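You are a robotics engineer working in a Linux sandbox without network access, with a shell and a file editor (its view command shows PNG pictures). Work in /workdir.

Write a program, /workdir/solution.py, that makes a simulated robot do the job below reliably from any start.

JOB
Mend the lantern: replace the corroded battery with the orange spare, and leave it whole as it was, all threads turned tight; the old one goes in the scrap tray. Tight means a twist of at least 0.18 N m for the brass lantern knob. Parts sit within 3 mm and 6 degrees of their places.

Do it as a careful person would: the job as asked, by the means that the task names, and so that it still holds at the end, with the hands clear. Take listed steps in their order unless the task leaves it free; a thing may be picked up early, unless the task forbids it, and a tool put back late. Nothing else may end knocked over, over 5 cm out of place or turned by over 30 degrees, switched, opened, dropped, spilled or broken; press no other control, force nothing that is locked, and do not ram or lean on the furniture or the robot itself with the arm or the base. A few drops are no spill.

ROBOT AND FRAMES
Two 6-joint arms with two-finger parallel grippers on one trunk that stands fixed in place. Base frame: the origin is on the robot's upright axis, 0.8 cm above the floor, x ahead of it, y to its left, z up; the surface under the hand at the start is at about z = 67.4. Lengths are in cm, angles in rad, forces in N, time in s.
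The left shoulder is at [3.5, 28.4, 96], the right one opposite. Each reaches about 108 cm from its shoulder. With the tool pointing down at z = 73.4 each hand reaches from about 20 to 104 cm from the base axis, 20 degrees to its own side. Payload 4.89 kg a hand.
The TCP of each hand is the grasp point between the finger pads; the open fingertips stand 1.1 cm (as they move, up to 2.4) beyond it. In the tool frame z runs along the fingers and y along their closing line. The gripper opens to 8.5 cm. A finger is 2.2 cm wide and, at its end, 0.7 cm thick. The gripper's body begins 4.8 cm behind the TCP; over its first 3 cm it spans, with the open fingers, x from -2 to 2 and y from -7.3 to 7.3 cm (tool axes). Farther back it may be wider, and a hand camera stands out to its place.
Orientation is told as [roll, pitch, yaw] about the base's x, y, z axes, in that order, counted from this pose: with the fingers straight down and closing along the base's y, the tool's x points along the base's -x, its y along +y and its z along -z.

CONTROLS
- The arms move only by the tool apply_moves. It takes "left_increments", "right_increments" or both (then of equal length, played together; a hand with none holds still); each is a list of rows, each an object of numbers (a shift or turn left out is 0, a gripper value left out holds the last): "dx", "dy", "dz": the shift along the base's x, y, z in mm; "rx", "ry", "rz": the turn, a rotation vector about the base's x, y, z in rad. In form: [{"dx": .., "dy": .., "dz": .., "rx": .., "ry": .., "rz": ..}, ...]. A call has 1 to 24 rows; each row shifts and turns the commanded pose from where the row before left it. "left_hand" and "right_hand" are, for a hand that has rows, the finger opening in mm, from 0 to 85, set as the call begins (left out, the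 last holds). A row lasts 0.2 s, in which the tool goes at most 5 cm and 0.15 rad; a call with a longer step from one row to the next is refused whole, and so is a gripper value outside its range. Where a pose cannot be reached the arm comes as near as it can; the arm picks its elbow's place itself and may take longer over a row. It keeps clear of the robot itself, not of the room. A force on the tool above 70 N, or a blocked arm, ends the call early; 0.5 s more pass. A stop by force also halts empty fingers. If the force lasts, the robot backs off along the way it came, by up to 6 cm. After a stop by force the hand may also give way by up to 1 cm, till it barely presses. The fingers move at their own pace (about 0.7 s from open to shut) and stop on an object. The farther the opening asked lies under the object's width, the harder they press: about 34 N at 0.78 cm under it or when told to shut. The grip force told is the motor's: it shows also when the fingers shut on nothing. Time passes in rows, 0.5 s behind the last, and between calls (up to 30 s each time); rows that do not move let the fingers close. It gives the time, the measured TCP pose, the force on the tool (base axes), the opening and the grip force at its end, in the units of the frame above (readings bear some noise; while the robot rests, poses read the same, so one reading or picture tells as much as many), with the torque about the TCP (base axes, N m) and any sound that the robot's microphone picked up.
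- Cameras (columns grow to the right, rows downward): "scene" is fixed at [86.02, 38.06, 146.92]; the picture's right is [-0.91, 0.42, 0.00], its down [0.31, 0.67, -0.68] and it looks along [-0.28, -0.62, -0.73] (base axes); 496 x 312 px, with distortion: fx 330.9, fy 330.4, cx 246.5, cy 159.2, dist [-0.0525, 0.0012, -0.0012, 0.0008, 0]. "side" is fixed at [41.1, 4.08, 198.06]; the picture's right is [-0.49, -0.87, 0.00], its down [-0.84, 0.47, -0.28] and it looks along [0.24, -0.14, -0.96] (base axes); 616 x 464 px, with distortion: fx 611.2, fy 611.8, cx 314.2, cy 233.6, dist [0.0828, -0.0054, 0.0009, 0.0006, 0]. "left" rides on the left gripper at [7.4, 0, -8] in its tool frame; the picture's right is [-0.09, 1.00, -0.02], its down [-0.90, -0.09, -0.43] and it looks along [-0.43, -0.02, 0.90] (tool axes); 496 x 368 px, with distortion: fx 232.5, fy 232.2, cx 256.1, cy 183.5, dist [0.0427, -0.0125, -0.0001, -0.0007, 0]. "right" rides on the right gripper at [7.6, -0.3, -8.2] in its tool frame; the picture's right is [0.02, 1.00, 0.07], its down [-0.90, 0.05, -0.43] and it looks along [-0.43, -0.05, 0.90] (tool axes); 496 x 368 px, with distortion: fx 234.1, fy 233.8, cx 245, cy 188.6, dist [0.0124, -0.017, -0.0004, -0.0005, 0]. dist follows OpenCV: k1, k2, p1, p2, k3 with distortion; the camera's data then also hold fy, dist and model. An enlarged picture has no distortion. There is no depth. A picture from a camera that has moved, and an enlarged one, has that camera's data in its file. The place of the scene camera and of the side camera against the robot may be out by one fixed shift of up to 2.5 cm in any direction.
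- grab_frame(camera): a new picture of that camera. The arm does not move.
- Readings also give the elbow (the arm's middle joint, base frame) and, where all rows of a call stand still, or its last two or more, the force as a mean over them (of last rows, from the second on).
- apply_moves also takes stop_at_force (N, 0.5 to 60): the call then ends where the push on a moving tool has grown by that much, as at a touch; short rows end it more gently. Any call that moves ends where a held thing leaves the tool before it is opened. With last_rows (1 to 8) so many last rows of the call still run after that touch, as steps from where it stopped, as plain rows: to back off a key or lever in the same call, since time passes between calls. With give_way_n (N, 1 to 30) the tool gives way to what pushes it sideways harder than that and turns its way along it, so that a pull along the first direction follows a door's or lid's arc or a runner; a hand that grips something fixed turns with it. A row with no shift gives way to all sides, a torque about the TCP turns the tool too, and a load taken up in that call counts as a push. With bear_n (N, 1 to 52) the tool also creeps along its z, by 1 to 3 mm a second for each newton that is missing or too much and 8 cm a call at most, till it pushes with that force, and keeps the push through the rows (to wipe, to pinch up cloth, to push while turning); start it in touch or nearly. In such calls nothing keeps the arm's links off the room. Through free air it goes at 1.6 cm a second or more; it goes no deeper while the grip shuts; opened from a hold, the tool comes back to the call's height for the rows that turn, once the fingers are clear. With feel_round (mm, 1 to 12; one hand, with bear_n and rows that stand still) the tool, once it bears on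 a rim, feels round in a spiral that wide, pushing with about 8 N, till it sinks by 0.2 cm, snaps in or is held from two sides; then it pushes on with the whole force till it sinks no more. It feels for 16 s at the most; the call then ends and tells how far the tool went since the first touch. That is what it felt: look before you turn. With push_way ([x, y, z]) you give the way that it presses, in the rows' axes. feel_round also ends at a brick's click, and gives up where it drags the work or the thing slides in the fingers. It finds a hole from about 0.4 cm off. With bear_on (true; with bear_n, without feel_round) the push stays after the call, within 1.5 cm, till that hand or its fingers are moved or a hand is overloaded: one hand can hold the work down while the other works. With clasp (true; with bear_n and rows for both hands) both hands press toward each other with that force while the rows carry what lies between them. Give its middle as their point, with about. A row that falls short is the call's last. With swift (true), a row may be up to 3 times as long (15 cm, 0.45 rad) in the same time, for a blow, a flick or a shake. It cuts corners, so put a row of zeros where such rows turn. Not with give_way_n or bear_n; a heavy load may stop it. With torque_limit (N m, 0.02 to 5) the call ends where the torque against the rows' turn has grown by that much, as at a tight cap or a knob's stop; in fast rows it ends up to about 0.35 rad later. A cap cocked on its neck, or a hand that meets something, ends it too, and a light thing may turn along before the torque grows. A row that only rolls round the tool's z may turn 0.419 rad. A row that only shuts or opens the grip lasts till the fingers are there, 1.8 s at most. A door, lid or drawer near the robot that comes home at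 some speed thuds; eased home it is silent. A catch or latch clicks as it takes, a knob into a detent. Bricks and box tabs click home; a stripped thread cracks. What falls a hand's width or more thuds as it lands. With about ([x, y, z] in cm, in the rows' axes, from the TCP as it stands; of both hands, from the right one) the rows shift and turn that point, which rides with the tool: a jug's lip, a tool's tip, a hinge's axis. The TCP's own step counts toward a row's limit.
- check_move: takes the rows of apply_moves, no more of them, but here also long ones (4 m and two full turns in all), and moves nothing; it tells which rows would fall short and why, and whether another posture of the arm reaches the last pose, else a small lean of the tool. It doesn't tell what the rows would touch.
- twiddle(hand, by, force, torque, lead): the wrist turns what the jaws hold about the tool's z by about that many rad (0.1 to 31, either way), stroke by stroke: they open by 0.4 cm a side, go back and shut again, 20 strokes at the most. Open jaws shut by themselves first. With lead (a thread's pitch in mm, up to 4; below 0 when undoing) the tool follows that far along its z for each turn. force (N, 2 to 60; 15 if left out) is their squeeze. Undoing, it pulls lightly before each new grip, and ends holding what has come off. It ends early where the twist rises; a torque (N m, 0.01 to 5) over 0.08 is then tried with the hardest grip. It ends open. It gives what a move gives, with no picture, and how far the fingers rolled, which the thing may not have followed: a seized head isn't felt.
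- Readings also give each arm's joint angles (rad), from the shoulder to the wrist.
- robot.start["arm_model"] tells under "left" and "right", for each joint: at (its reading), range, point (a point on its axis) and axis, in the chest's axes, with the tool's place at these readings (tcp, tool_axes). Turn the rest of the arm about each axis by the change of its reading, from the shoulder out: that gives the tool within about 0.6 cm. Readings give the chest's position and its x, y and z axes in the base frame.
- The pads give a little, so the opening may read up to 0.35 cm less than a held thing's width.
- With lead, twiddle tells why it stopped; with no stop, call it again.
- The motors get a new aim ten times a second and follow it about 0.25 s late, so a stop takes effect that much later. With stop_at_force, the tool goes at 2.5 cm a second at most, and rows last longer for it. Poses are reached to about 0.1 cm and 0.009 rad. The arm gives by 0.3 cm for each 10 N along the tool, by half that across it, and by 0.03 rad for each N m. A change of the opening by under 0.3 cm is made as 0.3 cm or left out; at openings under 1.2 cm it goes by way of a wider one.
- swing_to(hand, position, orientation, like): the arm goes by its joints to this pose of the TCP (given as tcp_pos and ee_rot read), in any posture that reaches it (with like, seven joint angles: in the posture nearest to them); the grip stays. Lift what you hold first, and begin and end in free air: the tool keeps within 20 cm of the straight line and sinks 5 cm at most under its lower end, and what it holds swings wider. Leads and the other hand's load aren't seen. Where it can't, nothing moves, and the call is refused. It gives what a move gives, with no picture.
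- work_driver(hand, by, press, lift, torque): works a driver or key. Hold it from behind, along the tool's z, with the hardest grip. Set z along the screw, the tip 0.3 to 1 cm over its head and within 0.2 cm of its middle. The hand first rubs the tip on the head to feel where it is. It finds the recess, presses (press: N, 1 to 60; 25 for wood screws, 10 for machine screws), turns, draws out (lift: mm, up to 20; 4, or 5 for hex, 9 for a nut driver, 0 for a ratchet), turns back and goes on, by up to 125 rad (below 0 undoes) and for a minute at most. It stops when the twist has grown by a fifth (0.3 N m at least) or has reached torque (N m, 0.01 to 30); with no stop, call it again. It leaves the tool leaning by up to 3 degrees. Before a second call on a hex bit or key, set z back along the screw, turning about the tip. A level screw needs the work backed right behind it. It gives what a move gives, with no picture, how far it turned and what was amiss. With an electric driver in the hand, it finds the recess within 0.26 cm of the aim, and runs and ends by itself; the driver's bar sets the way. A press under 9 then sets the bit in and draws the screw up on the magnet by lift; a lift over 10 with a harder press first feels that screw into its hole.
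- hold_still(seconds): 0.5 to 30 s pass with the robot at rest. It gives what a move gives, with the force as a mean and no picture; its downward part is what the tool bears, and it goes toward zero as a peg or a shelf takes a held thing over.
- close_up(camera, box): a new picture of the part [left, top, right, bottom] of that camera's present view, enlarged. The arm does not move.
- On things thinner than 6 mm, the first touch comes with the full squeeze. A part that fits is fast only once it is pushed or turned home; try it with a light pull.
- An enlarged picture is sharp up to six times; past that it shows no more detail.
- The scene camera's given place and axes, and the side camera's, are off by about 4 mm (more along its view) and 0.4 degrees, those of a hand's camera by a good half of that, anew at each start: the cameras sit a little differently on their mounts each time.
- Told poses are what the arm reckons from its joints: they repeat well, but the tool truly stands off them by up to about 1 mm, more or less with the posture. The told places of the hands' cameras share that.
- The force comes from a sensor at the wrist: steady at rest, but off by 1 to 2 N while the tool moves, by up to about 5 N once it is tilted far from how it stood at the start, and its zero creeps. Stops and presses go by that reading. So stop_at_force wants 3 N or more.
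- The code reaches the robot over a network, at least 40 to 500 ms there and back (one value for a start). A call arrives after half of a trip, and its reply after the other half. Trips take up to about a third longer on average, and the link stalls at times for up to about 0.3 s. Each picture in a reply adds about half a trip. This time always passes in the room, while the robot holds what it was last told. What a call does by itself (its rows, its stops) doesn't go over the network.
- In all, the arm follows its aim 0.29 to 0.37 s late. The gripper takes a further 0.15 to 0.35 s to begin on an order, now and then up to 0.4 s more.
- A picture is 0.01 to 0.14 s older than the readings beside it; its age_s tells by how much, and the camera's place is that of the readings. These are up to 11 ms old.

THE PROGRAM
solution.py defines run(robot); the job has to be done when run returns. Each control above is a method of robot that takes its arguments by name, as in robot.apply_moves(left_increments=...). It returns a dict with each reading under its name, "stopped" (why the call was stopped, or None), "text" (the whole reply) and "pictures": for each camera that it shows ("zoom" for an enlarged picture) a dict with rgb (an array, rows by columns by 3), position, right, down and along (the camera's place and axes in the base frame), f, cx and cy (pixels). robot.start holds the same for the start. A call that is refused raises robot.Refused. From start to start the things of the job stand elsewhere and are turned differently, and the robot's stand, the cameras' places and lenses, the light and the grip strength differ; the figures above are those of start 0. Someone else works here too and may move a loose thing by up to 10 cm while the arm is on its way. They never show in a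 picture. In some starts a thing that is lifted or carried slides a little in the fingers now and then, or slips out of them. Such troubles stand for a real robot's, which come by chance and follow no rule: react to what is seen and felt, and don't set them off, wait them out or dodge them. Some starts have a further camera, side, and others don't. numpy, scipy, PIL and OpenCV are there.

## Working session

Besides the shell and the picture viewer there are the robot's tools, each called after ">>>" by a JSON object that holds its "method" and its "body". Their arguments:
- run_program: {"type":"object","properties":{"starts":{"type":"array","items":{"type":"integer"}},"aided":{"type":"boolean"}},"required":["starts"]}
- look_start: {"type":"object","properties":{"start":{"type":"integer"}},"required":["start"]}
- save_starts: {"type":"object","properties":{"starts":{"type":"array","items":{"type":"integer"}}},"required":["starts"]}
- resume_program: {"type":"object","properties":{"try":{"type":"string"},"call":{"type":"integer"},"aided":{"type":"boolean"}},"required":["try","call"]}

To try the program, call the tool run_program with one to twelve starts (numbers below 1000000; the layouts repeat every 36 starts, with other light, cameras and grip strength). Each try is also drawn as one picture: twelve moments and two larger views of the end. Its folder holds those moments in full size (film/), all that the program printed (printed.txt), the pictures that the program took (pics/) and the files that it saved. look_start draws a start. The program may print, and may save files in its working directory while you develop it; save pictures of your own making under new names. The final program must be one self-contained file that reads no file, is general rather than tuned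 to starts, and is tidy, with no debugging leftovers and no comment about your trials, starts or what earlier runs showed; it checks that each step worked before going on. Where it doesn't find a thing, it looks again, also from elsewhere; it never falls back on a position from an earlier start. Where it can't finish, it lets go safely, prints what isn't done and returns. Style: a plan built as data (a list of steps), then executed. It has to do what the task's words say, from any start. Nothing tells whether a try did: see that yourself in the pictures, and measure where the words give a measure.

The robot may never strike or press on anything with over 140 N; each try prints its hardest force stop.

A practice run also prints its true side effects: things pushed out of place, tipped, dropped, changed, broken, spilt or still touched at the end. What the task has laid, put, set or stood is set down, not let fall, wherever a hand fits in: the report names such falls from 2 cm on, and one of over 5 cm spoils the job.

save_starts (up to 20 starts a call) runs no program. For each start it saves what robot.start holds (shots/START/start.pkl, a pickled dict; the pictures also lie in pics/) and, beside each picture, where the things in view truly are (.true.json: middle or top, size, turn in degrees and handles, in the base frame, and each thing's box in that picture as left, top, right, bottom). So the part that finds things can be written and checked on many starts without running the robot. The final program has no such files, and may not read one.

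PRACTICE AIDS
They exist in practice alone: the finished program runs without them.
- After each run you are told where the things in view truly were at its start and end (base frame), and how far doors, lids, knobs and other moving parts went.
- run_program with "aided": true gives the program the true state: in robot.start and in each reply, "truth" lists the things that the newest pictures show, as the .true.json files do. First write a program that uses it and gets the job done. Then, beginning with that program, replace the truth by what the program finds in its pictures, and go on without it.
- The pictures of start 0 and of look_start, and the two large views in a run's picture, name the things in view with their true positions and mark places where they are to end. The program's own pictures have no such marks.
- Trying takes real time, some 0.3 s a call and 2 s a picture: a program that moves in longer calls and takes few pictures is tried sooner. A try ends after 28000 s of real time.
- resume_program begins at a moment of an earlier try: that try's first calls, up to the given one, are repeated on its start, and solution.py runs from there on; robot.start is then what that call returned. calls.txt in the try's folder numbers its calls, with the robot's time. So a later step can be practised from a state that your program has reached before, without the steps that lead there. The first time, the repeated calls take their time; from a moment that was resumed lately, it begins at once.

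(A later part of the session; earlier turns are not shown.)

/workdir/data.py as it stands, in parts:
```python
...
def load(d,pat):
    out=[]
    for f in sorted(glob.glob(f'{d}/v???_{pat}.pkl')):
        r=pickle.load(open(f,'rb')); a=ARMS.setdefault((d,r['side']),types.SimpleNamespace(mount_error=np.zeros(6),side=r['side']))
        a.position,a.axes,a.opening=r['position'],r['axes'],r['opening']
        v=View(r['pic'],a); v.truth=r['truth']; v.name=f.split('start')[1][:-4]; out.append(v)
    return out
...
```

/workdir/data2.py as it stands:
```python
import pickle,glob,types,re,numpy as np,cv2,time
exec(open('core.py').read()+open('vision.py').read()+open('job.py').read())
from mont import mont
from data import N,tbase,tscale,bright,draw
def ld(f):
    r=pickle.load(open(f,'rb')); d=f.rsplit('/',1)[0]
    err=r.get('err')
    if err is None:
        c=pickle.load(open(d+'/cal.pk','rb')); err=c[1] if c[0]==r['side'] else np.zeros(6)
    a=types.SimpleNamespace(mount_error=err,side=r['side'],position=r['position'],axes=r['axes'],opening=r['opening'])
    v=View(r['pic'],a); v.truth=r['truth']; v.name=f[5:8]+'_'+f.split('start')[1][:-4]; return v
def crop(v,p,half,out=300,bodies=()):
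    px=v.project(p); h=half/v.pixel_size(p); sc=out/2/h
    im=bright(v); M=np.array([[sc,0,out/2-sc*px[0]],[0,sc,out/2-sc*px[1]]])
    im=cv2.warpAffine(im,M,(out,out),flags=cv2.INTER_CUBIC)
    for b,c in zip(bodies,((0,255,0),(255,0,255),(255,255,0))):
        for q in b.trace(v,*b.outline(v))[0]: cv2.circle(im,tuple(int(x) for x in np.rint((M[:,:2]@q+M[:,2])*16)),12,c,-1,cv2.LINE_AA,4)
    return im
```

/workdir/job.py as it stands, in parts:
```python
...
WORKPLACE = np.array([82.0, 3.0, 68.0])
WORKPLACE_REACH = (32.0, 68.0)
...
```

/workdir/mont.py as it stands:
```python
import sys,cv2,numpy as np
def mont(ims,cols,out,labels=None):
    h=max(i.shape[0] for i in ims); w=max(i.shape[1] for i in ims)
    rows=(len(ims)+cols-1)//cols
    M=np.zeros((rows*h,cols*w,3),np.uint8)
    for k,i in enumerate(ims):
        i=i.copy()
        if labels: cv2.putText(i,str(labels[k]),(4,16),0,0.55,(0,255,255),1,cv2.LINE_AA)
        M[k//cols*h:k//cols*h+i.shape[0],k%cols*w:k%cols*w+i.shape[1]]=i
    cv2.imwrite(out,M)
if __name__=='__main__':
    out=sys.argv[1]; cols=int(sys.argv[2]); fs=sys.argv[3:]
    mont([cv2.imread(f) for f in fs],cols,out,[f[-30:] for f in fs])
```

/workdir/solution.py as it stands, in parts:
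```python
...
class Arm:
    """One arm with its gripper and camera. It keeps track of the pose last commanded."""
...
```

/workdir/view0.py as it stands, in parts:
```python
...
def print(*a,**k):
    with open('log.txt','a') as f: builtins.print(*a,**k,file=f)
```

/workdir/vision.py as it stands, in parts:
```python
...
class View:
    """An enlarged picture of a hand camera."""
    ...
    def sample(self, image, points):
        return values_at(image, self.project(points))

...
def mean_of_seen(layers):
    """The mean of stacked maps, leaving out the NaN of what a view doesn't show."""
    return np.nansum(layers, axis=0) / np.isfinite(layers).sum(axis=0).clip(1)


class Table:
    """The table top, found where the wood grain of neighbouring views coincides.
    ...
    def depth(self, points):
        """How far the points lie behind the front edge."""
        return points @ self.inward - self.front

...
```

>>> {"method": "run_program", "body": {"starts": [20,21,22,23,24,25,26,27,28,29,30,31]}}

```text
start 20: the program ran to its end; ended at 732 s after 293 calls; force stops 0; side effects: none; picture: runs/031_start20/film.png
truly, at the start (base frame, cm): cast lantern foot middle [74.1, 24.6, 73.3], turned -99.0 degrees; clear lantern globe middle [74.1, 24.6, 72.6], turned -99.0 degrees; solar lantern hood middle [74.1, 24.6, 76.1], turned -99.0 degrees; orange spare middle [74.7, 32.1, 71.6], turned 57.0 degrees; brass lantern knob middle [74.1, 24.6, 77.9], turned -99.0 degrees; corroded battery middle [74.3, 25.8, 72.9], turned -99.0 degrees; scrap top [77.2, -15.9, 68.7], turned -75.0 degrees; light meter power button middle [85.2, 47.2, 70.2], slid to -0.0 (shut 0.0, open 0.2); spare cell holder middle [77.7, 34.1, 69.5], turned -117.0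 degrees; light meter middle [88.1, 47.8, 69.7], turned -79.0 degrees; flashlight button middle [89.7, 57.5, 71.1], slid to -0.0 (shut 0.0, open 0.2); red flashlight middle [88.6, 58.3, 69.9], turned -33.0 degrees; scrap tray middle [77.2, -15.9, 69.4], turned -75.0 degrees
truly, at the end (base frame, cm): cast lantern foot middle [74.2, 24.7, 73.3], turned -99.0 degrees; clear lantern globe middle [74.2, 24.7, 72.6], turned -99.0 degrees; solar lantern hood middle [74.2, 24.7, 76.1], turned -102.0 degrees; orange spare middle [74.4, 25.9, 72.9], turned -77.0 degrees; brass lantern knob middle [74.2, 24.7, 77.9], turned 137.0 degrees; corroded battery middle [77.2, -16.2, 69.3], turned -144.0 degrees; scrap top [77.2, -15.9, 68.7], turned -75.0 degrees
truly, parts that move: light meter power button slides from 0 (shut) to 2 (open) mm: -0 at the start, -0 to -0 on the way, -0 at the end; flashlight button slides from 0 (shut) to 2 (open) mm: -0 at the start, -0 to -0 on the way, -0 at the end; copper pickup ring turns from -20 (shut) to 20 (open) degrees: -2.5 at the start, -2.5 to -2.5 on the way, -2.5 at the end; pickup leads turns from -4 (shut) to 30 (open) degrees: -1.1 at the start, -1.1 to -1.1 on the way, -1.1 at the end; tachometer button slides from 0 (shut) to 2 (open) mm: -0 at the start, -0 to -0 on the way, -0 at the end; tester jaw slides from 8 (shut) to 0 (open) mm: 0 at the start, 0 to 0 on the way, 0 at the end
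The knob is tightened to 0.34 N m.
The lantern is mended.

start 21: the program ran to its end; ended at 287 s after 129 calls; force stops 3, the hardest at 160 N; side effects: none; picture: runs/031_start21/film.png
truly, at the start (base frame, cm): cast lantern foot middle [79.9, -6.6, 74.0], turned -42.0 degrees; clear lantern globe middle [79.9, -6.6, 73.3], turned -42.0 degrees; solar lantern hood middle [79.9, -6.6, 77.1], turned -42.0 degrees; orange spare middle [59.1, 10.3, 72.1], turned -136.0 degrees; brass lantern knob middle [79.9, -6.6, 79.2], turned 74.0 degrees; corroded battery middle [79.0, -5.7, 73.6], turned -42.0 degrees; scrap top [98.4, -8.4, 68.9], turned -40.0 degrees; spare cell holder middle [57.7, 11.3, 69.8], turned -37.0 degrees; flashlight button middle [49.3, 36.9, 71.5], slid to -0.0 (shut 0.0, open 0.2); red flashlight middle [49.0, 35.5, 70.2], turned 76.0 degrees; light meter middle [63.9, 31.6, 70.0], turned 21.0 degrees
truly, at the end (base frame, cm): cast lantern foot middle [79.8, -6.6, 74.0], turned -42.0 degrees; clear lantern globe middle [79.8, -6.6, 73.3], turned -42.0 degrees; solar lantern hood middle [79.8, -6.6, 77.1], turned -42.0 degrees; orange spare middle [59.1, 10.3, 72.1], turned -136.0 degrees; brass lantern knob middle [70.5, 19.0, 69.5], turned 17.0 degrees; corroded battery middle [78.9, -5.7, 73.6], turned -42.0 degrees; scrap top [98.4, -8.4, 68.9], turned -40.0 degrees; flashlight button middle [49.3, 36.9, 71.5], slid to -0.0 (shut 0.0, open 0.2); log pad middle [42.4, 47.1, 68.9], turned -27.0 degrees; red flashlight middle [49.0, 35.5, 70.2], turned 76.0 degrees; brass compass middle [62.4, 45.5, 69.1], turned -35.0 degrees; blue lens cloth middle [50.5, 61.6, 68.6], its own corners [[40.9, 59.1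, 68.6], [52.4, 52.8, 68.9], [59.5, 63.7, 68.6], [48.0, 70.1, 68.8]], 100% lying open; light meter middle [63.9, 31.6, 70.0], turned 21.0 degrees; black plastic cover middle [77.7, 36.1, 69.5], turned -34.0 degrees
truly, parts that move: flashlight button slides from 0 (shut) to 2 (open) mm: -0 at the start, -0 to -0 on the way, -0 at the end; compass needle turns from 0 (shut) to 360 (open) degrees: 0 at the start, 0 to 0 on the way, 0 at the end; light meter power button slides from 0 (shut) to 2 (open) mm: -0 at the start, -0 to -0 on the way, -0 at the end; tachometer button slides from 0 (shut) to 2 (open) mm: -0 at the start, -0 to -0 on the way, -0 at the end; copper pickup ring turns from -20 (shut) to 20 (open) degrees: -1.9 at the start, -1.9 to -1.9 on the way, -1.9 at the end
Trouble: stopped in row 16 (right hand): the held thing left the tool; the commanded pose is now the measured one
Trouble: stopped in row 9 (right hand): the force on the tool passed its limit at 104 N (the readings are from after the stop); the commanded pose is now the measured one
Trouble: stopped in row 10 (right hand): the force on the tool passed its limit at 127 N (the readings are from after the stop); the commanded pose is now the measured one
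Trouble: stopped in row 9 (right hand): the force on the tool passed its limit at 160 N (the readings are from after the stop); the commanded pose is now the measured one
Not done: put the knob aside; put the hood aside; put the globe aside; lay the old battery in the scrap tray; put the spare in; put the globe back; put the hood back; set the knob on the rod; screw the knob tight; stand the lantern where it was; look the work over; take the hands away.

start 22: the program ran to its end; ended at 765 s after 284 calls; force stops 0; side effects: none; picture: runs/031_start22/film.png
truly, at the start (base frame, cm): cast lantern foot middle [70.6, 6.5, 72.1], turned -109.0 degrees; clear lantern globe middle [70.6, 6.5, 71.4], turned -109.0 degrees; solar lantern hood middle [70.6, 6.5, 74.9], turned -109.0 degrees; orange spare middle [70.7, 25.0, 70.4], turned -3.0 degrees; brass lantern knob middle [70.6, 6.5, 76.9], turned 53.0 degrees; corroded battery middle [70.9, 7.6, 71.7], turned -109.0 degrees; scrap top [73.9, -22.4, 67.5], turned -64.0 degrees; scrap tray middle [73.9, -22.4, 68.2], turned -64.0 degrees; spare cell holder middle [69.9, 26.4, 68.3], turned -63.0 degrees
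truly, at the end (base frame, cm): cast lantern foot middle [70.6, 6.5, 72.1], turned -112.0 degrees; clear lantern globe middle [70.6, 6.6, 71.4], turned -111.0 degrees; solar lantern hood middle [70.6, 6.6, 74.9], turned -98.0 degrees; orange spare middle [71.0, 7.6, 71.7], turned -112.0 degrees; brass lantern knob middle [70.6, 6.5, 76.7], turned 123.0 degrees; corroded battery middle [73.9, -22.7, 68.1], turned 163.0 degrees; scrap top [73.9, -22.5, 67.5], turned -64.0 degrees; spare cell holder middle [69.9, 26.4, 68.3], turned -63.0 degrees
truly, parts that move: tachometer button slides from 0 (shut) to 2 (open) mm: -0 at the start, -0 to -0 on the way, -0 at the end; copper pickup ring turns from -20 (shut) to 20 (open) degrees: 0.7 at the start, 0.7 to 0.7 on the way, 0.7 at the end; light meter power button slides from 0 (shut) to 2 (open) mm: -0 at the start, -0 to -0 on the way, -0 at the end; tester jaw slides from 8 (shut) to 0 (open) mm: 0 at the start, 0 to 0 on the way, 0 at the end
Trouble: the fingers missed the knob
The knob is tightened to 0.39 N m.
The lantern is mended.

start 23: the program ran to its end; ended at 622 s after 266 calls; force stops 0; side effects: none; picture: runs/031_start23/film.png
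truly, at the start (base frame, cm): cast lantern foot middle [72.2, 5.4, 70.2], turned -81.0 degrees; clear lantern globe middle [72.2, 5.4, 69.5], turned -81.0 degrees; solar lantern hood middle [72.2, 5.4, 73.1], turned -81.0 degrees; orange spare middle [74.1, 30.1, 68.4], turned 154.0 degrees; brass lantern knob middle [72.2, 5.4, 75.1], turned 121.0 degrees; corroded battery middle [72.0, 6.6, 69.8], turned -81.0 degrees; scrap top [80.5, -16.1, 65.4], turned -90.0 degrees; spare cell holder middle [71.9, 30.4, 66.2], turned -54.0 degrees; light meter power button middle [83.6, 40.7, 67.1], slid to -0.0 (shut 0.0, open 0.2); light meter middle [86.7, 41.0, 66.5], turned -85.0 degrees; flashlight button middle [86.7, 56.2, 68.0], slid to -0.0 (shut 0.0, open 0.2); red flashlight middle [85.4, 56.6, 66.7], turned -17.0 degrees; scrap tray middle [80.5, -16.1, 66.2], turned -90.0 degrees
truly, at the end (base frame, cm): cast lantern foot middle [72.3, 5.3, 70.2], turned -81.0 degrees; clear lantern globe middle [72.3, 5.3, 69.5], turned -82.0 degrees; solar lantern hood middle [72.3, 5.3, 73.1], turned -80.0 degrees; orange spare middle [72.1, 6.6, 69.8], turned 72.0 degrees; brass lantern knob middle [72.3, 5.3, 74.9], turned 5.0 degrees; corroded battery middle [80.4, -15.7, 66.1], turned -143.0 degrees; scrap top [80.5, -16.1, 65.4], turned -90.0 degrees; spare cell holder middle [71.9, 30.4, 66.2], turned -54.0 degrees
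truly, parts that move: light meter power button slides from 0 (shut) to 2 (open) mm: -0 at the start, -0 to -0 on the way, -0 at the end; flashlight button slides from 0 (shut) to 2 (open) mm: -0 at the start, -0 to -0 on the way, -0 at the end; tachometer button slides from 0 (shut) to 2 (open) mm: -0 at the start, -0 to -0 on the way, -0 at the end; copper pickup ring turns from -20 (shut) to 20 (open) degrees: -0.3 at the start, -0.3 to -0.3 on the way, -0.3 at the end; pickup leads turns from -4 (shut) to 30 (open) degrees: 0.1 at the start, 0.1 to 0.1 on the way, 0.1 at the end; tester jaw slides from 8 (shut) to 0 (open) mm: 0 at the start, 0 to 0 on the way, 0 at the end
The knob is tightened to 0.36 N m.
The lantern is mended.

start 24: the program ran to its end; ended at 712 s after 302 calls; force stops 0; side effects: none; picture: runs/031_start24/film.png
truly, at the start (base frame, cm): cast lantern foot middle [90.8, -14.1, 77.3], turned -99.0 degrees; clear lantern globe middle [90.8, -14.1, 76.6], turned -99.0 degrees; solar lantern hood middle [90.8, -14.1, 80.3], turned -99.0 degrees; orange spare middle [97.6, -0.5, 75.4], turned 13.0 degrees; brass lantern knob middle [90.8, -14.1, 82.3], turned -5.0 degrees; corroded battery middle [91.0, -12.9, 76.8], turned -99.0 degrees; scrap top [85.8, -43.8, 72.3], turned -100.0 degrees; scrap tray middle [85.8, -43.8, 73.0], turned -100.0 degrees
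truly, at the end (base frame, cm): cast lantern foot middle [88.9, -14.5, 77.3], turned -101.0 degrees; clear lantern globe middle [88.9, -14.6, 76.5], turned -100.0 degrees; solar lantern hood middle [88.9, -14.5, 80.3], turned -92.0 degrees; orange spare middle [89.1, -13.3, 76.8], turned -87.0 degrees; brass lantern knob middle [88.9, -14.5, 82.3], turned 65.0 degrees; corroded battery middle [85.0, -42.2, 72.9], turned -148.0 degrees; scrap top [85.8, -43.8, 72.3], turned -100.0 degrees
truly, parts that move: light meter power button slides from 0 (shut) to 2 (open) mm: -0 at the start, -0 to -0 on the way, -0 at the end; tachometer button slides from 0 (shut) to 2 (open) mm: -0 at the start, -0 to -0 on the way, -0 at the end; tester jaw slides from 8 (shut) to 0 (open) mm: 0 at the start, 0 to 0 on the way, 0 at the end; compass needle turns from 0 (shut) to 360 (open) degrees: -0 at the start, -0 to -0 on the way, -0 at the end
The knob is tightened to 0.36 N m.
The lantern is mended.

start 25: the program ran to its end; ended at 827 s after 318 calls; force stops 0; side effects: none; picture: runs/031_start25/film.png
truly, at the start (base frame, cm): cast lantern foot middle [87.3, -23.3, 72.1], turned -34.0 degrees; clear lantern globe middle [87.3, -23.3, 71.4], turned -34.0 degrees; solar lantern hood middle [87.3, -23.3, 75.1], turned -34.0 degrees; orange spare middle [93.1, -4.0, 70.3], turned -64.0 degrees; brass lantern knob middle [87.3, -23.3, 76.9], turned 118.0 degrees; corroded battery middle [86.3, -22.6, 71.7], turned -34.0 degrees; scrap top [79.8, -41.8, 67.3], turned -92.0 degrees; scrap tray middle [79.8, -41.8, 68.0], turned -92.0 degrees; spare cell holder middle [93.9, -1.9, 68.2], turned -63.0 degrees
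truly, at the end (base frame, cm): cast lantern foot middle [87.6, -23.3, 72.1], turned -37.0 degrees; clear lantern globe middle [87.6, -23.2, 71.4], turned -44.0 degrees; solar lantern hood middle [87.6, -23.3, 75.0], turned -31.0 degrees; orange spare middle [86.6, -22.6, 71.7], turned -116.0 degrees; brass lantern knob middle [87.6, -23.3, 76.9], turned 62.0 degrees; corroded battery middle [80.4, -42.0, 68.0], turned 57.0 degrees; scrap top [79.8, -41.8, 67.3], turned -92.0 degrees
truly, parts that move: tachometer button slides from 0 (shut) to 2 (open) mm: -0 at the start, -0 to -0 on the way, -0 at the end; light meter power button slides from 0 (shut) to 2 (open) mm: -0 at the start, -0 to -0 on the way, -0 at the end; pickup leads turns from -4 (shut) to 30 (open) degrees: -0.3 at the start, -0.3 to -0.3 on the way, -0.3 at the end; flashlight button slides from 0 (shut) to 2 (open) mm: -0 at the start, -0 to -0 on the way, -0 at the end; tester jaw slides from 9 (shut) to 0 (open) mm: 0 at the start, 0 to 0 on the way, 0 at the end
Trouble: stopped in row 6 (right hand): the held thing left the tool; the commanded pose is now the measured one
The knob is tightened to 0.41 N m.
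The lantern is mended.

start 26: the program ran to its end; ended at 668 s after 272 calls; force stops 0; side effects: none; picture: runs/031_start26/film.png
truly, at the start (base frame, cm): cast lantern foot middle [87.3, 24.1, 71.4], turned -59.0 degrees; clear lantern globe middle [87.3, 24.1, 70.7], turned -59.0 degrees; solar lantern hood middle [87.3, 24.1, 74.2], turned -59.0 degrees; orange spare middle [86.1, 37.9, 69.7], turned -140.0 degrees; brass lantern knob middle [87.3, 24.1, 76.1], turned -73.0 degrees; corroded battery middle [86.6, 25.1, 71.0], turned -59.0 degrees; scrap top [89.3, -8.4, 66.8], turned -119.0 degrees; scrap tray middle [89.3, -8.4, 67.6], turned -119.0 degrees
truly, at the end (base frame, cm): cast lantern foot middle [87.4, 24.0, 71.4], turned -58.0 degrees; clear lantern globe middle [87.3, 24.0, 70.7], turned -59.0 degrees; solar lantern hood middle [87.3, 24.1, 74.1], turned -59.0 degrees; orange spare middle [86.7, 25.1, 71.0], turned 155.0 degrees; brass lantern knob middle [87.4, 24.0, 75.9], turned -177.0 degrees; corroded battery middle [89.7, -8.5, 67.5], turned 43.0 degrees; scrap top [89.3, -8.4, 66.8], turned -119.0 degrees
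truly, parts that move: light meter power button slides from 0 (shut) to 2 (open) mm: -0 at the start, -0 to -0 on the way, -0 at the end; copper pickup ring turns from -20 (shut) to 20 (open) degrees: -2.9 at the start, -2.9 to -2.9 on the way, -2.9 at the end; pickup leads turns from -4 (shut) to 30 (open) degrees: -1.3 at the start, -1.3 to -1.3 on the way, -1.3 at the end; flashlight button slides from 0 (shut) to 2 (open) mm: -0 at the start, -0 to -0 on the way, -0 at the end; tachometer button slides from 0 (shut) to 2 (open) mm: -0 at the start, -0 to -0 on the way, -0 at the end; tester jaw slides from 8 (shut) to 0 (open) mm: 0 at the start, 0 to 0 on the way, 0 at the end
The knob is tightened to 0.34 N m.
The lantern is mended.

start 27: the program ran to its end; ended at 753 s after 318 calls; force stops 0; side effects: none; picture: runs/031_start27/film.png
truly, at the start (base frame, cm): cast lantern foot middle [74.8, 6.6, 71.8], turned -91.0 degrees; clear lantern globe middle [74.8, 6.6, 71.1], turned -91.0 degrees; solar lantern hood middle [74.8, 6.6, 74.6], turned -91.0 degrees; orange spare middle [83.7, 20.6, 70.1], turned 53.0 degrees; brass lantern knob middle [74.8, 6.6, 76.5], turned 114.0 degrees; corroded battery middle [74.8, 7.8, 71.4], turned -91.0 degrees; scrap top [81.9, -17.6, 67.2], turned -120.0 degrees; scrap tray middle [81.9, -17.6, 67.9], turned -120.0 degrees; tachometer button middle [93.5, -24.1, 69.7], slid to -0.0 (shut 0.0, open 0.2); tester jaw middle [93.2, -36.7, 69.2], slid to 0.0 (shut 0.8, open 0.0); optical tachometer middle [94.4, -23.5, 68.3], turned -54.0 degrees; battery middle [89.2, -44.2, 67.9], turned 54.0 degrees; battery tester middle [94.5, -34.0, 68.2], turned -147.0 degrees; battery middle [90.9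, -45.8, 67.9], turned 54.0 degrees; battery middle [92.9, -46.9, 67.9], turned 54.0 degrees; battery tray middle [93.5, -47.8, 67.4], turned -36.0 degrees
truly, at the end (base frame, cm): cast lantern foot middle [75.0, 6.4, 71.8], turned -92.0 degrees; clear lantern globe middle [75.0, 6.4, 71.1], turned -134.0 degrees; solar lantern hood middle [75.0, 6.4, 74.6], turned -141.0 degrees; orange spare middle [75.0, 7.6, 71.4], turned -30.0 degrees; brass lantern knob middle [75.0, 6.4, 76.4], turned 103.0 degrees; corroded battery middle [82.4, -17.9, 67.8], turned 37.0 degrees; scrap top [81.9, -17.6, 67.2], turned -120.0 degrees
truly, parts that move: tachometer button slides from 0 (shut) to 2 (open) mm: -0 at the start, -0 to -0 on the way, -0 at the end; tester jaw slides from 8 (shut) to 0 (open) mm: 0 at the start, 0 to 0 on the way, 0 at the end; light meter power button slides from 0 (shut) to 2 (open) mm: -0 at the start, -0 to -0 on the way, -0 at the end; copper pickup ring turns from -20 (shut) to 20 (open) degrees: 1 at the start, 1 to 1 on the way, 1 at the end
Trouble: the fingers missed the hood
The knob is tightened to 0.36 N m.
The lantern is mended.

start 28: the program ran to its end; ended at 708 s after 281 calls; force stops 0; side effects: none; picture: runs/031_start28/film.png
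truly, at the start (base frame, cm): cast lantern foot middle [87.9, -12.4, 73.0], turned -59.0 degrees; clear lantern globe middle [87.9, -12.4, 72.4], turned -59.0 degrees; solar lantern hood middle [87.9, -12.4, 75.8], turned -59.0 degrees; orange spare middle [90.7, 11.2, 71.4], turned -125.0 degrees; brass lantern knob middle [87.9, -12.4, 77.6], turned 133.0 degrees; corroded battery middle [87.3, -11.4, 72.7], turned -59.0 degrees; scrap top [80.4, -35.1, 68.5], turned -135.0 degrees; scrap tray middle [80.4, -35.1, 69.2], turned -135.0 degrees; tester jaw middle [89.0, -54.9, 70.4], slid to 0.0 (shut 0.8, open 0.0)
truly, at the end (base frame, cm): cast lantern foot middle [88.1, -12.5, 73.0], turned -56.0 degrees; clear lantern globe middle [88.1, -12.5, 72.4], turned -56.0 degrees; solar lantern hood middle [88.1, -12.5, 75.8], turned -58.0 degrees; orange spare middle [87.4, -11.5, 72.7], turned 153.0 degrees; brass lantern knob middle [88.1, -12.5, 77.6], turned 172.0 degrees; corroded battery middle [80.9, -35.2, 69.2], turned -118.0 degrees; scrap top [80.4, -35.1, 68.5], turned -135.0 degrees
truly, parts that move: tester jaw slides from 8 (shut) to 0 (open) mm: 0 at the start, 0 to 0 on the way, 0 at the end; pickup leads turns from -4 (shut) to 30 (open) degrees: -0.9 at the start, -0.9 to -0.9 on the way, -0.9 at the end; copper pickup ring turns from -20 (shut) to 20 (open) degrees: -1.7 at the start, -1.7 to -1.7 on the way, -1.7 at the end; tachometer button slides from 0 (shut) to 2 (open) mm: -0 at the start, -0 to -0 on the way, -0 at the end; light meter power button slides from 0 (shut) to 2 (open) mm: -0 at the start, -0 to -0 on the way, -0 at the end; flashlight button slides from 0 (shut) to 2 (open) mm: -0 at the start, -0 to -0 on the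 way, -0 at the end
The knob is tightened to 0.34 N m.
The lantern is mended.

start 29: the program ran to its end; ended at 659 s after 257 calls; force stops 0; side effects: none; picture: runs/031_start29/film.png
truly, at the start (base frame, cm): cast lantern foot middle [78.4, 3.5, 71.6], turned -103.0 degrees; clear lantern globe middle [78.4, 3.5, 70.9], turned -103.0 degrees; solar lantern hood middle [78.4, 3.5, 74.5], turned -103.0 degrees; orange spare middle [84.3, 22.4, 69.8], turned 168.0 degrees; brass lantern knob middle [78.4, 3.5, 76.5], turned 75.0 degrees; corroded battery middle [78.7, 4.7, 71.2], turned -103.0 degrees; scrap top [81.5, -12.1, 66.9], turned -135.0 degrees; scrap tray middle [81.5, -12.1, 67.6], turned -135.0 degrees; spare cell holder middle [85.6, 25.0, 67.7], turned -90.0 degrees
truly, at the end (base frame, cm): cast lantern foot middle [78.3, 3.2, 71.6], turned -103.0 degrees; clear lantern globe middle [78.3, 3.2, 70.9], turned -102.0 degrees; solar lantern hood middle [78.3, 3.2, 74.5], turned -103.0 degrees; orange spare middle [78.5, 4.4, 71.2], turned 69.0 degrees; brass lantern knob middle [78.3, 3.2, 76.4], turned 36.0 degrees; corroded battery middle [81.3, -12.5, 67.5], turned -17.0 degrees; scrap top [81.5, -12.1, 66.9], turned -135.0 degrees
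truly, parts that move: tachometer button slides from 0 (shut) to 2 (open) mm: -0 at the start, -0 to -0 on the way, -0 at the end; pickup leads turns from -4 (shut) to 30 (open) degrees: -0.1 at the start, -0.1 to -0.1 on the way, -0.1 at the end; copper pickup ring turns from -20 (shut) to 20 (open) degrees: -0.5 at the start, -0.5 to -0.5 on the way, -0.5 at the end; light meter power button slides from 0 (shut) to 2 (open) mm: -0 at the start, -0 to -0 on the way, -0 at the end; flashlight button slides from 0 (shut) to 2 (open) mm: -0 at the start, -0 to -0 on the way, -0 at the end; tester jaw slides from 9 (shut) to 0 (open) mm: 0 at the start, 0 to 0 on the way, 0 at the end
The knob is tightened to 0.39 N m.
The lantern is mended.

start 30: the program ran to its end; ended at 725 s after 292 calls; force stops 0; side effects: none; picture: runs/031_start30/film.png
truly, at the start (base frame, cm): cast lantern foot middle [86.5, -8.3, 73.5], turned -105.0 degrees; clear lantern globe middle [86.5, -8.3, 72.8], turned -105.0 degrees; solar lantern hood middle [86.5, -8.3, 76.4], turned -105.0 degrees; orange spare middle [93.3, 12.2, 71.8], turned 105.0 degrees; brass lantern knob middle [86.5, -8.3, 78.3], turned 173.0 degrees; corroded battery middle [86.8, -7.1, 73.1], turned -105.0 degrees; scrap top [89.0, -29.0, 68.8], turned -127.0 degrees; scrap tray middle [89.0, -29.0, 69.6], turned -127.0 degrees
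truly, at the end (base frame, cm): cast lantern foot middle [86.6, -8.3, 73.5], turned -113.0 degrees; clear lantern globe middle [86.5, -8.3, 72.8], turned -106.0 degrees; solar lantern hood middle [86.6, -8.3, 76.4], turned -114.0 degrees; orange spare middle [87.1, -7.2, 73.1], turned -34.0 degrees; brass lantern knob middle [86.6, -8.3, 78.2], turned -1.0 degrees; corroded battery middle [89.2, -29.3, 69.5], turned 68.0 degrees; scrap top [89.1, -29.0, 68.8], turned -127.0 degrees
truly, parts that move: light meter power button slides from 0 (shut) to 2 (open) mm: -0 at the start, -0 to -0 on the way, -0 at the end; copper pickup ring turns from -20 (shut) to 20 (open) degrees: -1.9 at the start, -1.9 to -1.9 on the way, -1.9 at the end; pickup leads turns from -4 (shut) to 30 (open) degrees: -0.7 at the start, -0.7 to -0.7 on the way, -0.7 at the end; tester jaw slides from 9 (shut) to 0 (open) mm: 0 at the start, 0 to 0 on the way, 0 at the end
The knob is tightened to 0.38 N m.
The lantern is mended.

start 31: the program ran to its end; ended at 687 s after 297 calls; force stops 0; side effects: none; picture: runs/031_start31/film.png
truly, at the start (base frame, cm): cast lantern foot middle [82.9, -5.2, 72.5], turned -99.0 degrees; clear lantern globe middle [82.9, -5.2, 71.8], turned -99.0 degrees; solar lantern hood middle [82.9, -5.2, 75.6], turned -99.0 degrees; orange spare middle [80.0, 9.5, 70.7], turned -120.0 degrees; brass lantern knob middle [82.9, -5.2, 77.5], turned -99.0 degrees; corroded battery middle [83.1, -3.9, 72.1], turned -99.0 degrees; scrap top [71.4, -33.2, 67.7], turned -85.0 degrees; spare cell holder middle [82.3, 10.0, 68.5], turned -111.0 degrees; scrap tray middle [71.4, -33.2, 68.4], turned -85.0 degrees; light meter power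 button middle [96.4, 15.6, 69.3], slid to -0.0 (shut 0.0, open 0.2); light meter middle [98.7, 13.3, 68.7], turned -134.0 degrees; tachometer button middle [87.0, -42.7, 70.3], slid to -0.0 (shut 0.0, open 0.2)
truly, at the end (base frame, cm): cast lantern foot middle [82.9, -5.1, 72.5], turned -101.0 degrees; clear lantern globe middle [82.9, -5.1, 71.8], turned -102.0 degrees; solar lantern hood middle [82.9, -5.0, 75.6], turned -101.0 degrees; orange spare middle [83.1, -3.9, 72.1], turned 112.0 degrees; brass lantern knob middle [82.9, -5.1, 77.5], turned 123.0 degrees; corroded battery middle [71.6, -33.3, 68.3], turned 63.0 degrees; scrap top [71.5, -33.2, 67.7], turned -85.0 degrees; scrap tray middle [71.5, -33.2, 68.4], turned -85.0 degrees
truly, parts that move: light meter power button slides from 0 (shut) to 2 (open) mm: -0 at the start, -0 to -0 on the way, -0 at the end; tachometer button slides from 0 (shut) to 2 (open) mm: -0 at the start, -0 to -0 on the way, -0 at the end; copper pickup ring turns from -20 (shut) to 20 (open) degrees: -1 at the start, -1 to -1 on the way, -1 at the end; pickup leads turns from -4 (shut) to 30 (open) degrees: -0.3 at the start, -0.3 to -0.3 on the way, -0.3 at the end; flashlight button slides from 0 (shut) to 2 (open) mm: -0 at the start, -0 to -0 on the way, -0 at the end; tester jaw slides from 9 (shut) to 0 (open) mm: 0 at the start, 0 to 0 on the way, 0 at the end
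Trouble: the fingers missed the knob
The knob is tightened to 0.41 N m.
The lantern is mended.
```

```bash
cd /workdir; cp solution.py solution_031.py; ls runs/031_start21 runs/031_start21/film; ls runs/031_start21/pics | grep png | tail -22 | tr '\n' ' '; sed -n '80,130p' runs/031_start21/calls.txt | cut -c1-190
```

```text
runs/031_start21:
calls.txt
film
film.png
pics
printed.txt
solution.py

runs/031_start21/film:
00_0s.png
01_17s.png
02_43s.png
03_61s.png
04_82s.png
05_103s.png
06_130s.png
07_151s.png
08_185s.png
09_225s.png
10_255s.png
11_287s.png
065_zoom.png 067_zoom.png 070_zoom.png 104_zoom.png 106_zoom.png 108_zoom.png 111_zoom.png 113_zoom.png 115_zoom.png 117_zoom.png 123_zoom.png 125_zoom.png 127_zoom.png 130_zoom.png 132_zoom.png 134_zoom.png 136_zoom.png 142_zoom.png 144_zoom.png 146_zoom.png 149_zoom.png 151_zoom.png 80 197.6 s apply_moves
81 200.8 s apply_moves
82 200.9 s close_up
83 202.9 s apply_moves
84 203.1 s close_up
85 205.7 s apply_moves
86 205.8 s close_up
87 210.8 s apply_moves
88 210.9 s close_up
89 213.5 s apply_moves
90 213.6 s close_up
91 218.2 s apply_moves
92 218.3 s close_up
93 220.9 s apply_moves
94 221.0 s close_up
95 224.9 s apply_moves
96 226.2 s apply_moves
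97 227.6 s apply_moves
98 231.0 s apply_moves
99 231.1 s close_up
100 233.1 s apply_moves
101 233.2 s close_up
102 235.7 s apply_moves
103 235.8 s close_up
104 240.9 s apply_moves
105 241.0 s close_up
106 243.6 s apply_moves
107 243.8 s close_up
108 247.9 s apply_moves
109 248.1 s close_up
110 250.7 s apply_moves
111 250.8 s close_up
112 254.9 s apply_moves
113 256.2 s apply_moves
114 257.6 s apply_moves
115 261.2 s apply_moves
116 261.3 s close_up
117 263.4 s apply_moves
118 263.5 s close_up
119 266.0 s apply_moves
120 266.1 s close_up
121 271.2 s apply_moves
122 271.4 s close_up
123 274.0 s apply_moves
124 274.1 s close_up
125 277.8 s apply_moves
126 279.1 s apply_moves
127 280.5 s apply_moves
128 282.4 s apply_moves
129 286.9 s apply_moves
```

View /workdir/runs/031_start21/film.png

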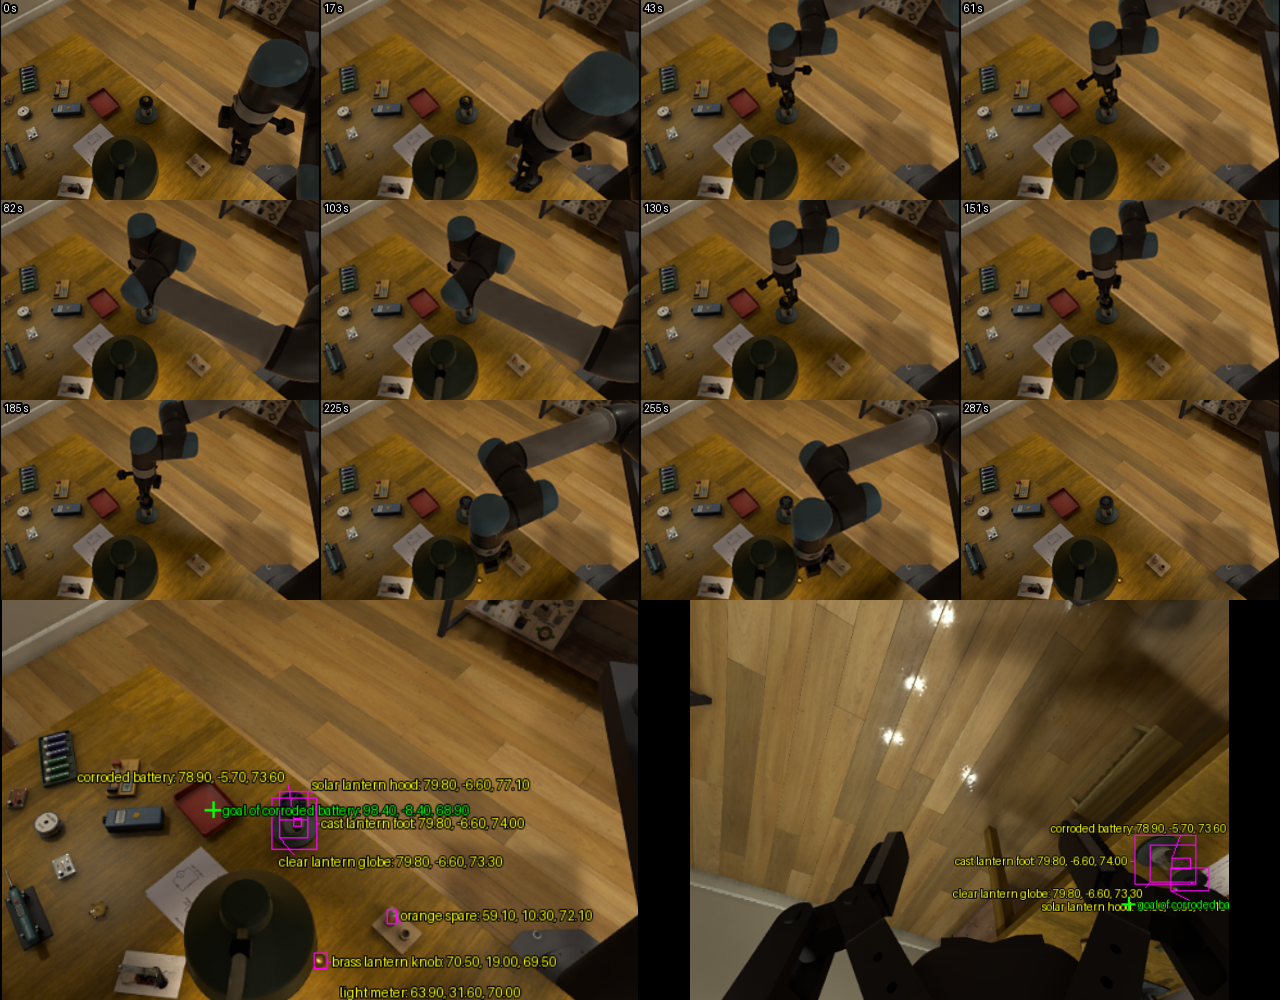

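```bash
cd /workdir; ls *.py | tr '\n' ' '; ls runs/031_start21/pics | head -30 | tr '\n' ' '; cat runs/031_start21/pics/117_zoom.json; echo; python3 - <<'E'
import json,glob
for f in sorted(glob.glob('runs/031_start21/pics/1*_zoom.json')):
    j=json.load(open(f)); print(f[-13:],j['position'],[round(x,2) for x in j['along']])
import cv2,numpy as np
ims=[cv2.imread('runs/031_start21/film/'+n) for n in ('09_225s.png','10_255s.png')]
print(ims[0].shape); cv2.imwrite('v/a.png',np.hstack(ims))
E
ls shots | tr '\n' ' '
```

```text
aided.py audit.py body.py core.py core_v1.py core_v2.py core_v3.py data.py data2.py dev.py e1.py ed.py exp1.py exp2.py gam.py inj.py inj2.py inj3.py job.py job_v1.py job_v2.py job_v3.py kn.py lg.py lib0.py marg.py mkstart.py mont.py pl1.py reach.py sh.py solution.py solution_031.py summ.py sv.py t1.py t10.py t11.py t12.py t13.py t14.py t15.py t16.py t17.py t18.py t19.py t2.py t20.py t3.py t4.py t5.py t6.py t7.py t8.py t9.py t_cal.py t_h.py t_j.py t_p.py t_room.py tl.py view0.py vision.py vision_v1.py vision_v2.py vision_v3.py yw.py 000_left.json 000_left.png 000_right.json 000_right.png 000_scene.json 000_scene.png 000_side.json 000_side.png 004_zoom.json 004_zoom.png 006_zoom.json 006_zoom.png 008_zoom.json 008_zoom.png 011_zoom.json 011_zoom.png 013_zoom.json 013_zoom.png 015_zoom.json 015_zoom.png 018_zoom.json 018_zoom.png 020_zoom.json 020_zoom.png 026_zoom.json 026_zoom.png 028_zoom.json 028_zoom.png 031_zoom.json 031_zoom.png {"position": [75.18, -3.3, 92.28], "right": [-0.9833, -0.1808, -0.017], "down": [-0.1649, 0.8497, 0.5007], "along": [-0.0761, 0.4952, -0.8655], "f": 1030.9, "cx": 184.0, "cy": 366.7, "age_s": 0.024}
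104_zoom.json [64.83, 14.08, 92.33] [0.26, -0.43, -0.87]
106_zoom.json [63.05, 3.52, 92.32] [0.47, 0.18, -0.87]
108_zoom.json [63.02, 3.53, 98.95] [0.47, 0.18, -0.87]
111_zoom.json [58.06, 11.44, 92.31] [0.26, -0.42, -0.87]
113_zoom.json [66.6, -2.53, 92.31] [-0.11, 0.49, -0.87]
115_zoom.json [67.5, 11.15, 92.32] [0.24, -0.44, -0.87]
117_zoom.json [75.18, -3.3, 92.28] [-0.08, 0.5, -0.87]
123_zoom.json [64.74, 13.86, 92.29] [0.26, -0.42, -0.87]
125_zoom.json [63.07, 3.28, 92.28] [0.46, 0.18, -0.87]
127_zoom.json [63.04, 3.32, 98.94] [0.46, 0.18, -0.87]
130_zoom.json [56.21, 15.46, 92.26] [0.29, -0.4, -0.87]
132_zoom.json [65.62, 2.11, 92.31] [-0.14, 0.48, -0.87]
134_zoom.json [59.26, 11.9, 92.26] [0.27, -0.42, -0.87]
136_zoom.json [67.88, -2.03, 92.21] [-0.11, 0.49, -0.87]
142_zoom.json [64.72, 13.9, 92.41] [0.26, -0.42, -0.87]
144_zoom.json [63.05, 3.33, 92.37] [0.46, 0.19, -0.87]
146_zoom.json [63.0, 3.32, 98.99] [0.46, 0.19, -0.87]
149_zoom.json [56.19, 15.42, 92.42] [0.29, -0.4, -0.87]
151_zoom.json [65.61, 2.11, 92.41] [-0.14, 0.48, -0.87]
(400, 640, 3)
0 1 10 11 12 13 14 15 16 17 18 19 2 3 4 5 6 7 8 9 
```

View /workdir/v/a.png

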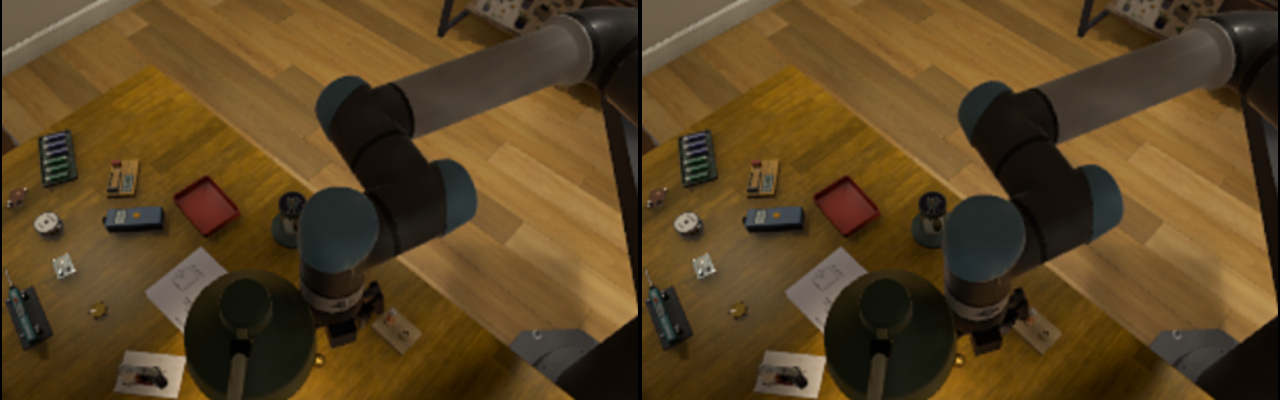

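```bash
cd /workdir && cat > t_edge.py <<'E'
from data2 import *
import json,sys
from PIL import Image
def survey_views(d):
    fs=sorted(glob.glob(d+'/pics/*_zoom.json'))[:8]; vs=[]
    A=[types.SimpleNamespace(mount_error=np.zeros(6),side=s,position=np.zeros(3),axes=np.eye(3),opening=8.5) for s in 'rl']
    for i,f in enumerate(fs):
        p={k:(np.array(v) if isinstance(v,list) else v) for k,v in json.load(open(f)).items()}; p['rgb']=np.array(Image.open(f[:-4]+'png').convert('RGB'))
        vs.append(View(p,A[i//4]))
    return vs
def plan(T,vs):
    im=mean_of_seen([v.sample(v.colours,T.grid) for v in vs]); im=np.clip(im*130/im[T.inset>0].mean(),0,255).astype(np.uint8)[...,::-1].copy()
    im[(T.inset>0)&(T.inset<.4)]=(255,255,0); dp=T.depth(T.grid); im[abs(dp)<.2]=(0,0,255); im[abs(dp-22.5)<.2]=(255,0,255); return im
if __name__=='__main__':
    ims=[]
    for d in sorted(glob.glob('runs/031_*')):
        vs=survey_views(d); T=Table(vs,WORKPLACE,WORKPLACE_REACH)
        print(d,round(T.z,1),np.degrees(np.arctan2(*T.inward[1::-1])).round(1),round(T.front,1))
        if d[-2:] in('21','22'): ims.append(plan(T,vs))
    for n in('000_side','000_scene'):
        im=cv2.imread('runs/031_start21/pics/%s.png'%n); ims.append(cv2.resize(np.clip(im*1.6,0,255).astype(np.uint8),(ims[0].shape[1],400)))
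    cv2.imwrite('v/a.png',np.vstack([np.hstack(ims[:2]),np.hstack(ims[2:])]))
E
python3 t_edge.py
```

```text
runs/031_start20 68.4 2.1 62.8
runs/031_start21 68.3 2.3 59.4
runs/031_start22 67.2 2.1 60.0
runs/031_start23 65.2 6.7 61.9
runs/031_start24 71.7 -14.7 79.8
runs/031_start25 67.4 -8.4 73.9
runs/031_start26 66.4 2.4 72.1
runs/031_start27 67.0 -1.1 64.1
runs/031_start28 68.4 -7.1 70.5
runs/031_start29 66.3 -3.1 65.4
runs/031_start30 68.6 -3.4 77.5
runs/031_start31 67.4 -9.5 62.7
```

View /workdir/v/a.png

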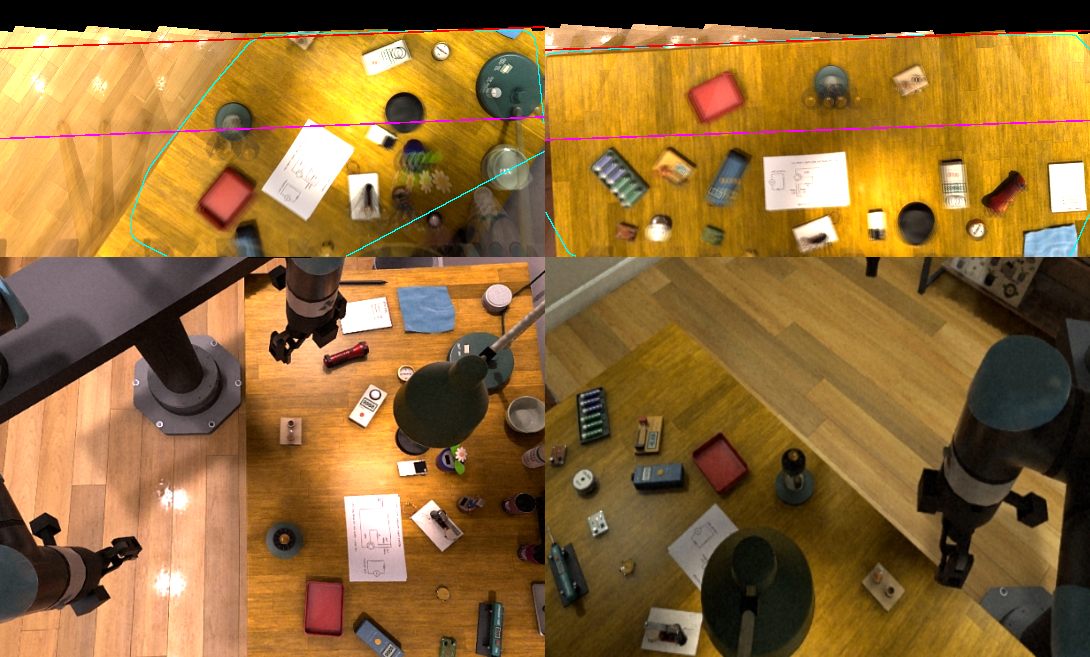

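```bash
cd /workdir; python3 - <<'E'
import json,numpy as np,glob,pickle
def ray(n,u,v):
    j=json.load(open('runs/031_start21/pics/%s.json'%n)); d=np.array(j['along'])+(u-j['cx'])/j['f']*np.array(j['right'])+(v-j['cy'])/j['f']*np.array(j['down']); return np.array(j['position']),d/np.linalg.norm(d),j
import cv2
S=cv2.imread('runs/031_start21/pics/000_side.png').shape; C=cv2.imread('runs/031_start21/pics/000_scene.png').shape
s=lambda u,v: ray('000_side',u*S[1]/545,(v-257)*S[0]/400); c=lambda u,v: ray('000_scene',(u-545)*C[1]/545,(v-257)*C[0]/400)
def onz(r,z): return r[0]+r[1]*(z-r[0][2])/r[1][2]
a,b=onz(s(246,300),68.5),onz(s(247,640),68.5); t=(b-a)/np.linalg.norm(b-a); n=np.array([-t[1],t[0],0]); print('inward',np.degrees(np.arctan2(n[1],n[0])),'front',a@n)
r1,r2=s(440,405),c(757,598); x=np.linalg.lstsq(np.c_[r1[1],-r2[1]],r2[0]-r1[0],rcond=None)[0]; p=r1[0]+x[0]*r1[1]; print('shade',p,r2[0]+x[1]*r2[1],'depth',(p-a)@n,'r',np.linalg.norm(onz(s(394,405),p[2])-p))
for nm,q in dict(lantern=(79.9,-6.6),knob=(70.5,19),spare=(59.1,10.3),tray=(98.4,-8.4)).items(): print(nm,(np.r_[q,0]-a)@n)
P=np.array([[*d['left_tcp_pos'],*d['right_tcp_pos']] for d in (pickle.load(open(f,'rb')) for f in glob.glob('shots/*/start.pkl'))]); print(P.min(0),P.max(0))
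for k in('left','right'): print(json.load(open('runs/031_start21/pics/000_%s.json'%k))['position'])
import solution,types
st=pickle.load(open('shots/0/start.pkl','rb')); R=types.SimpleNamespace(start=st)
for k in('left','right'):
    A=solution.Arm(R,k,dict(st)); print(A.base,A.span,A.side_offset,A.wrist_link,A.tool_length)
E
```

```text
inward 55.51198850470937 front 30.01580243328066
shade [ 77.15830636  28.15513136 104.25444598] [ 77.30538538  28.19838149 104.26761471] depth 36.88055481697375 r 8.05294858961145
lantern 9.786262091545751
knob 25.56432844039763
spare 11.938334530479981
tray 18.777946686736154
[ 46.03   4.57  92.5   53.93 -44.17  95.68] [ 68.87  49.82 108.13  71.03   0.31 110.88]
[44.77, 17.87, 111.98]
[59.63, -33.11, 114.38]
[ 5.9832 41.9924 96.    ] 81.70875149581036 -13.396780000000003 9.999142000000003 24.198669999999996
[  6.0168 -42.0076  96.    ] 81.7014193432037 13.398182999999998 10.005272999999999 24.207023999999997
```

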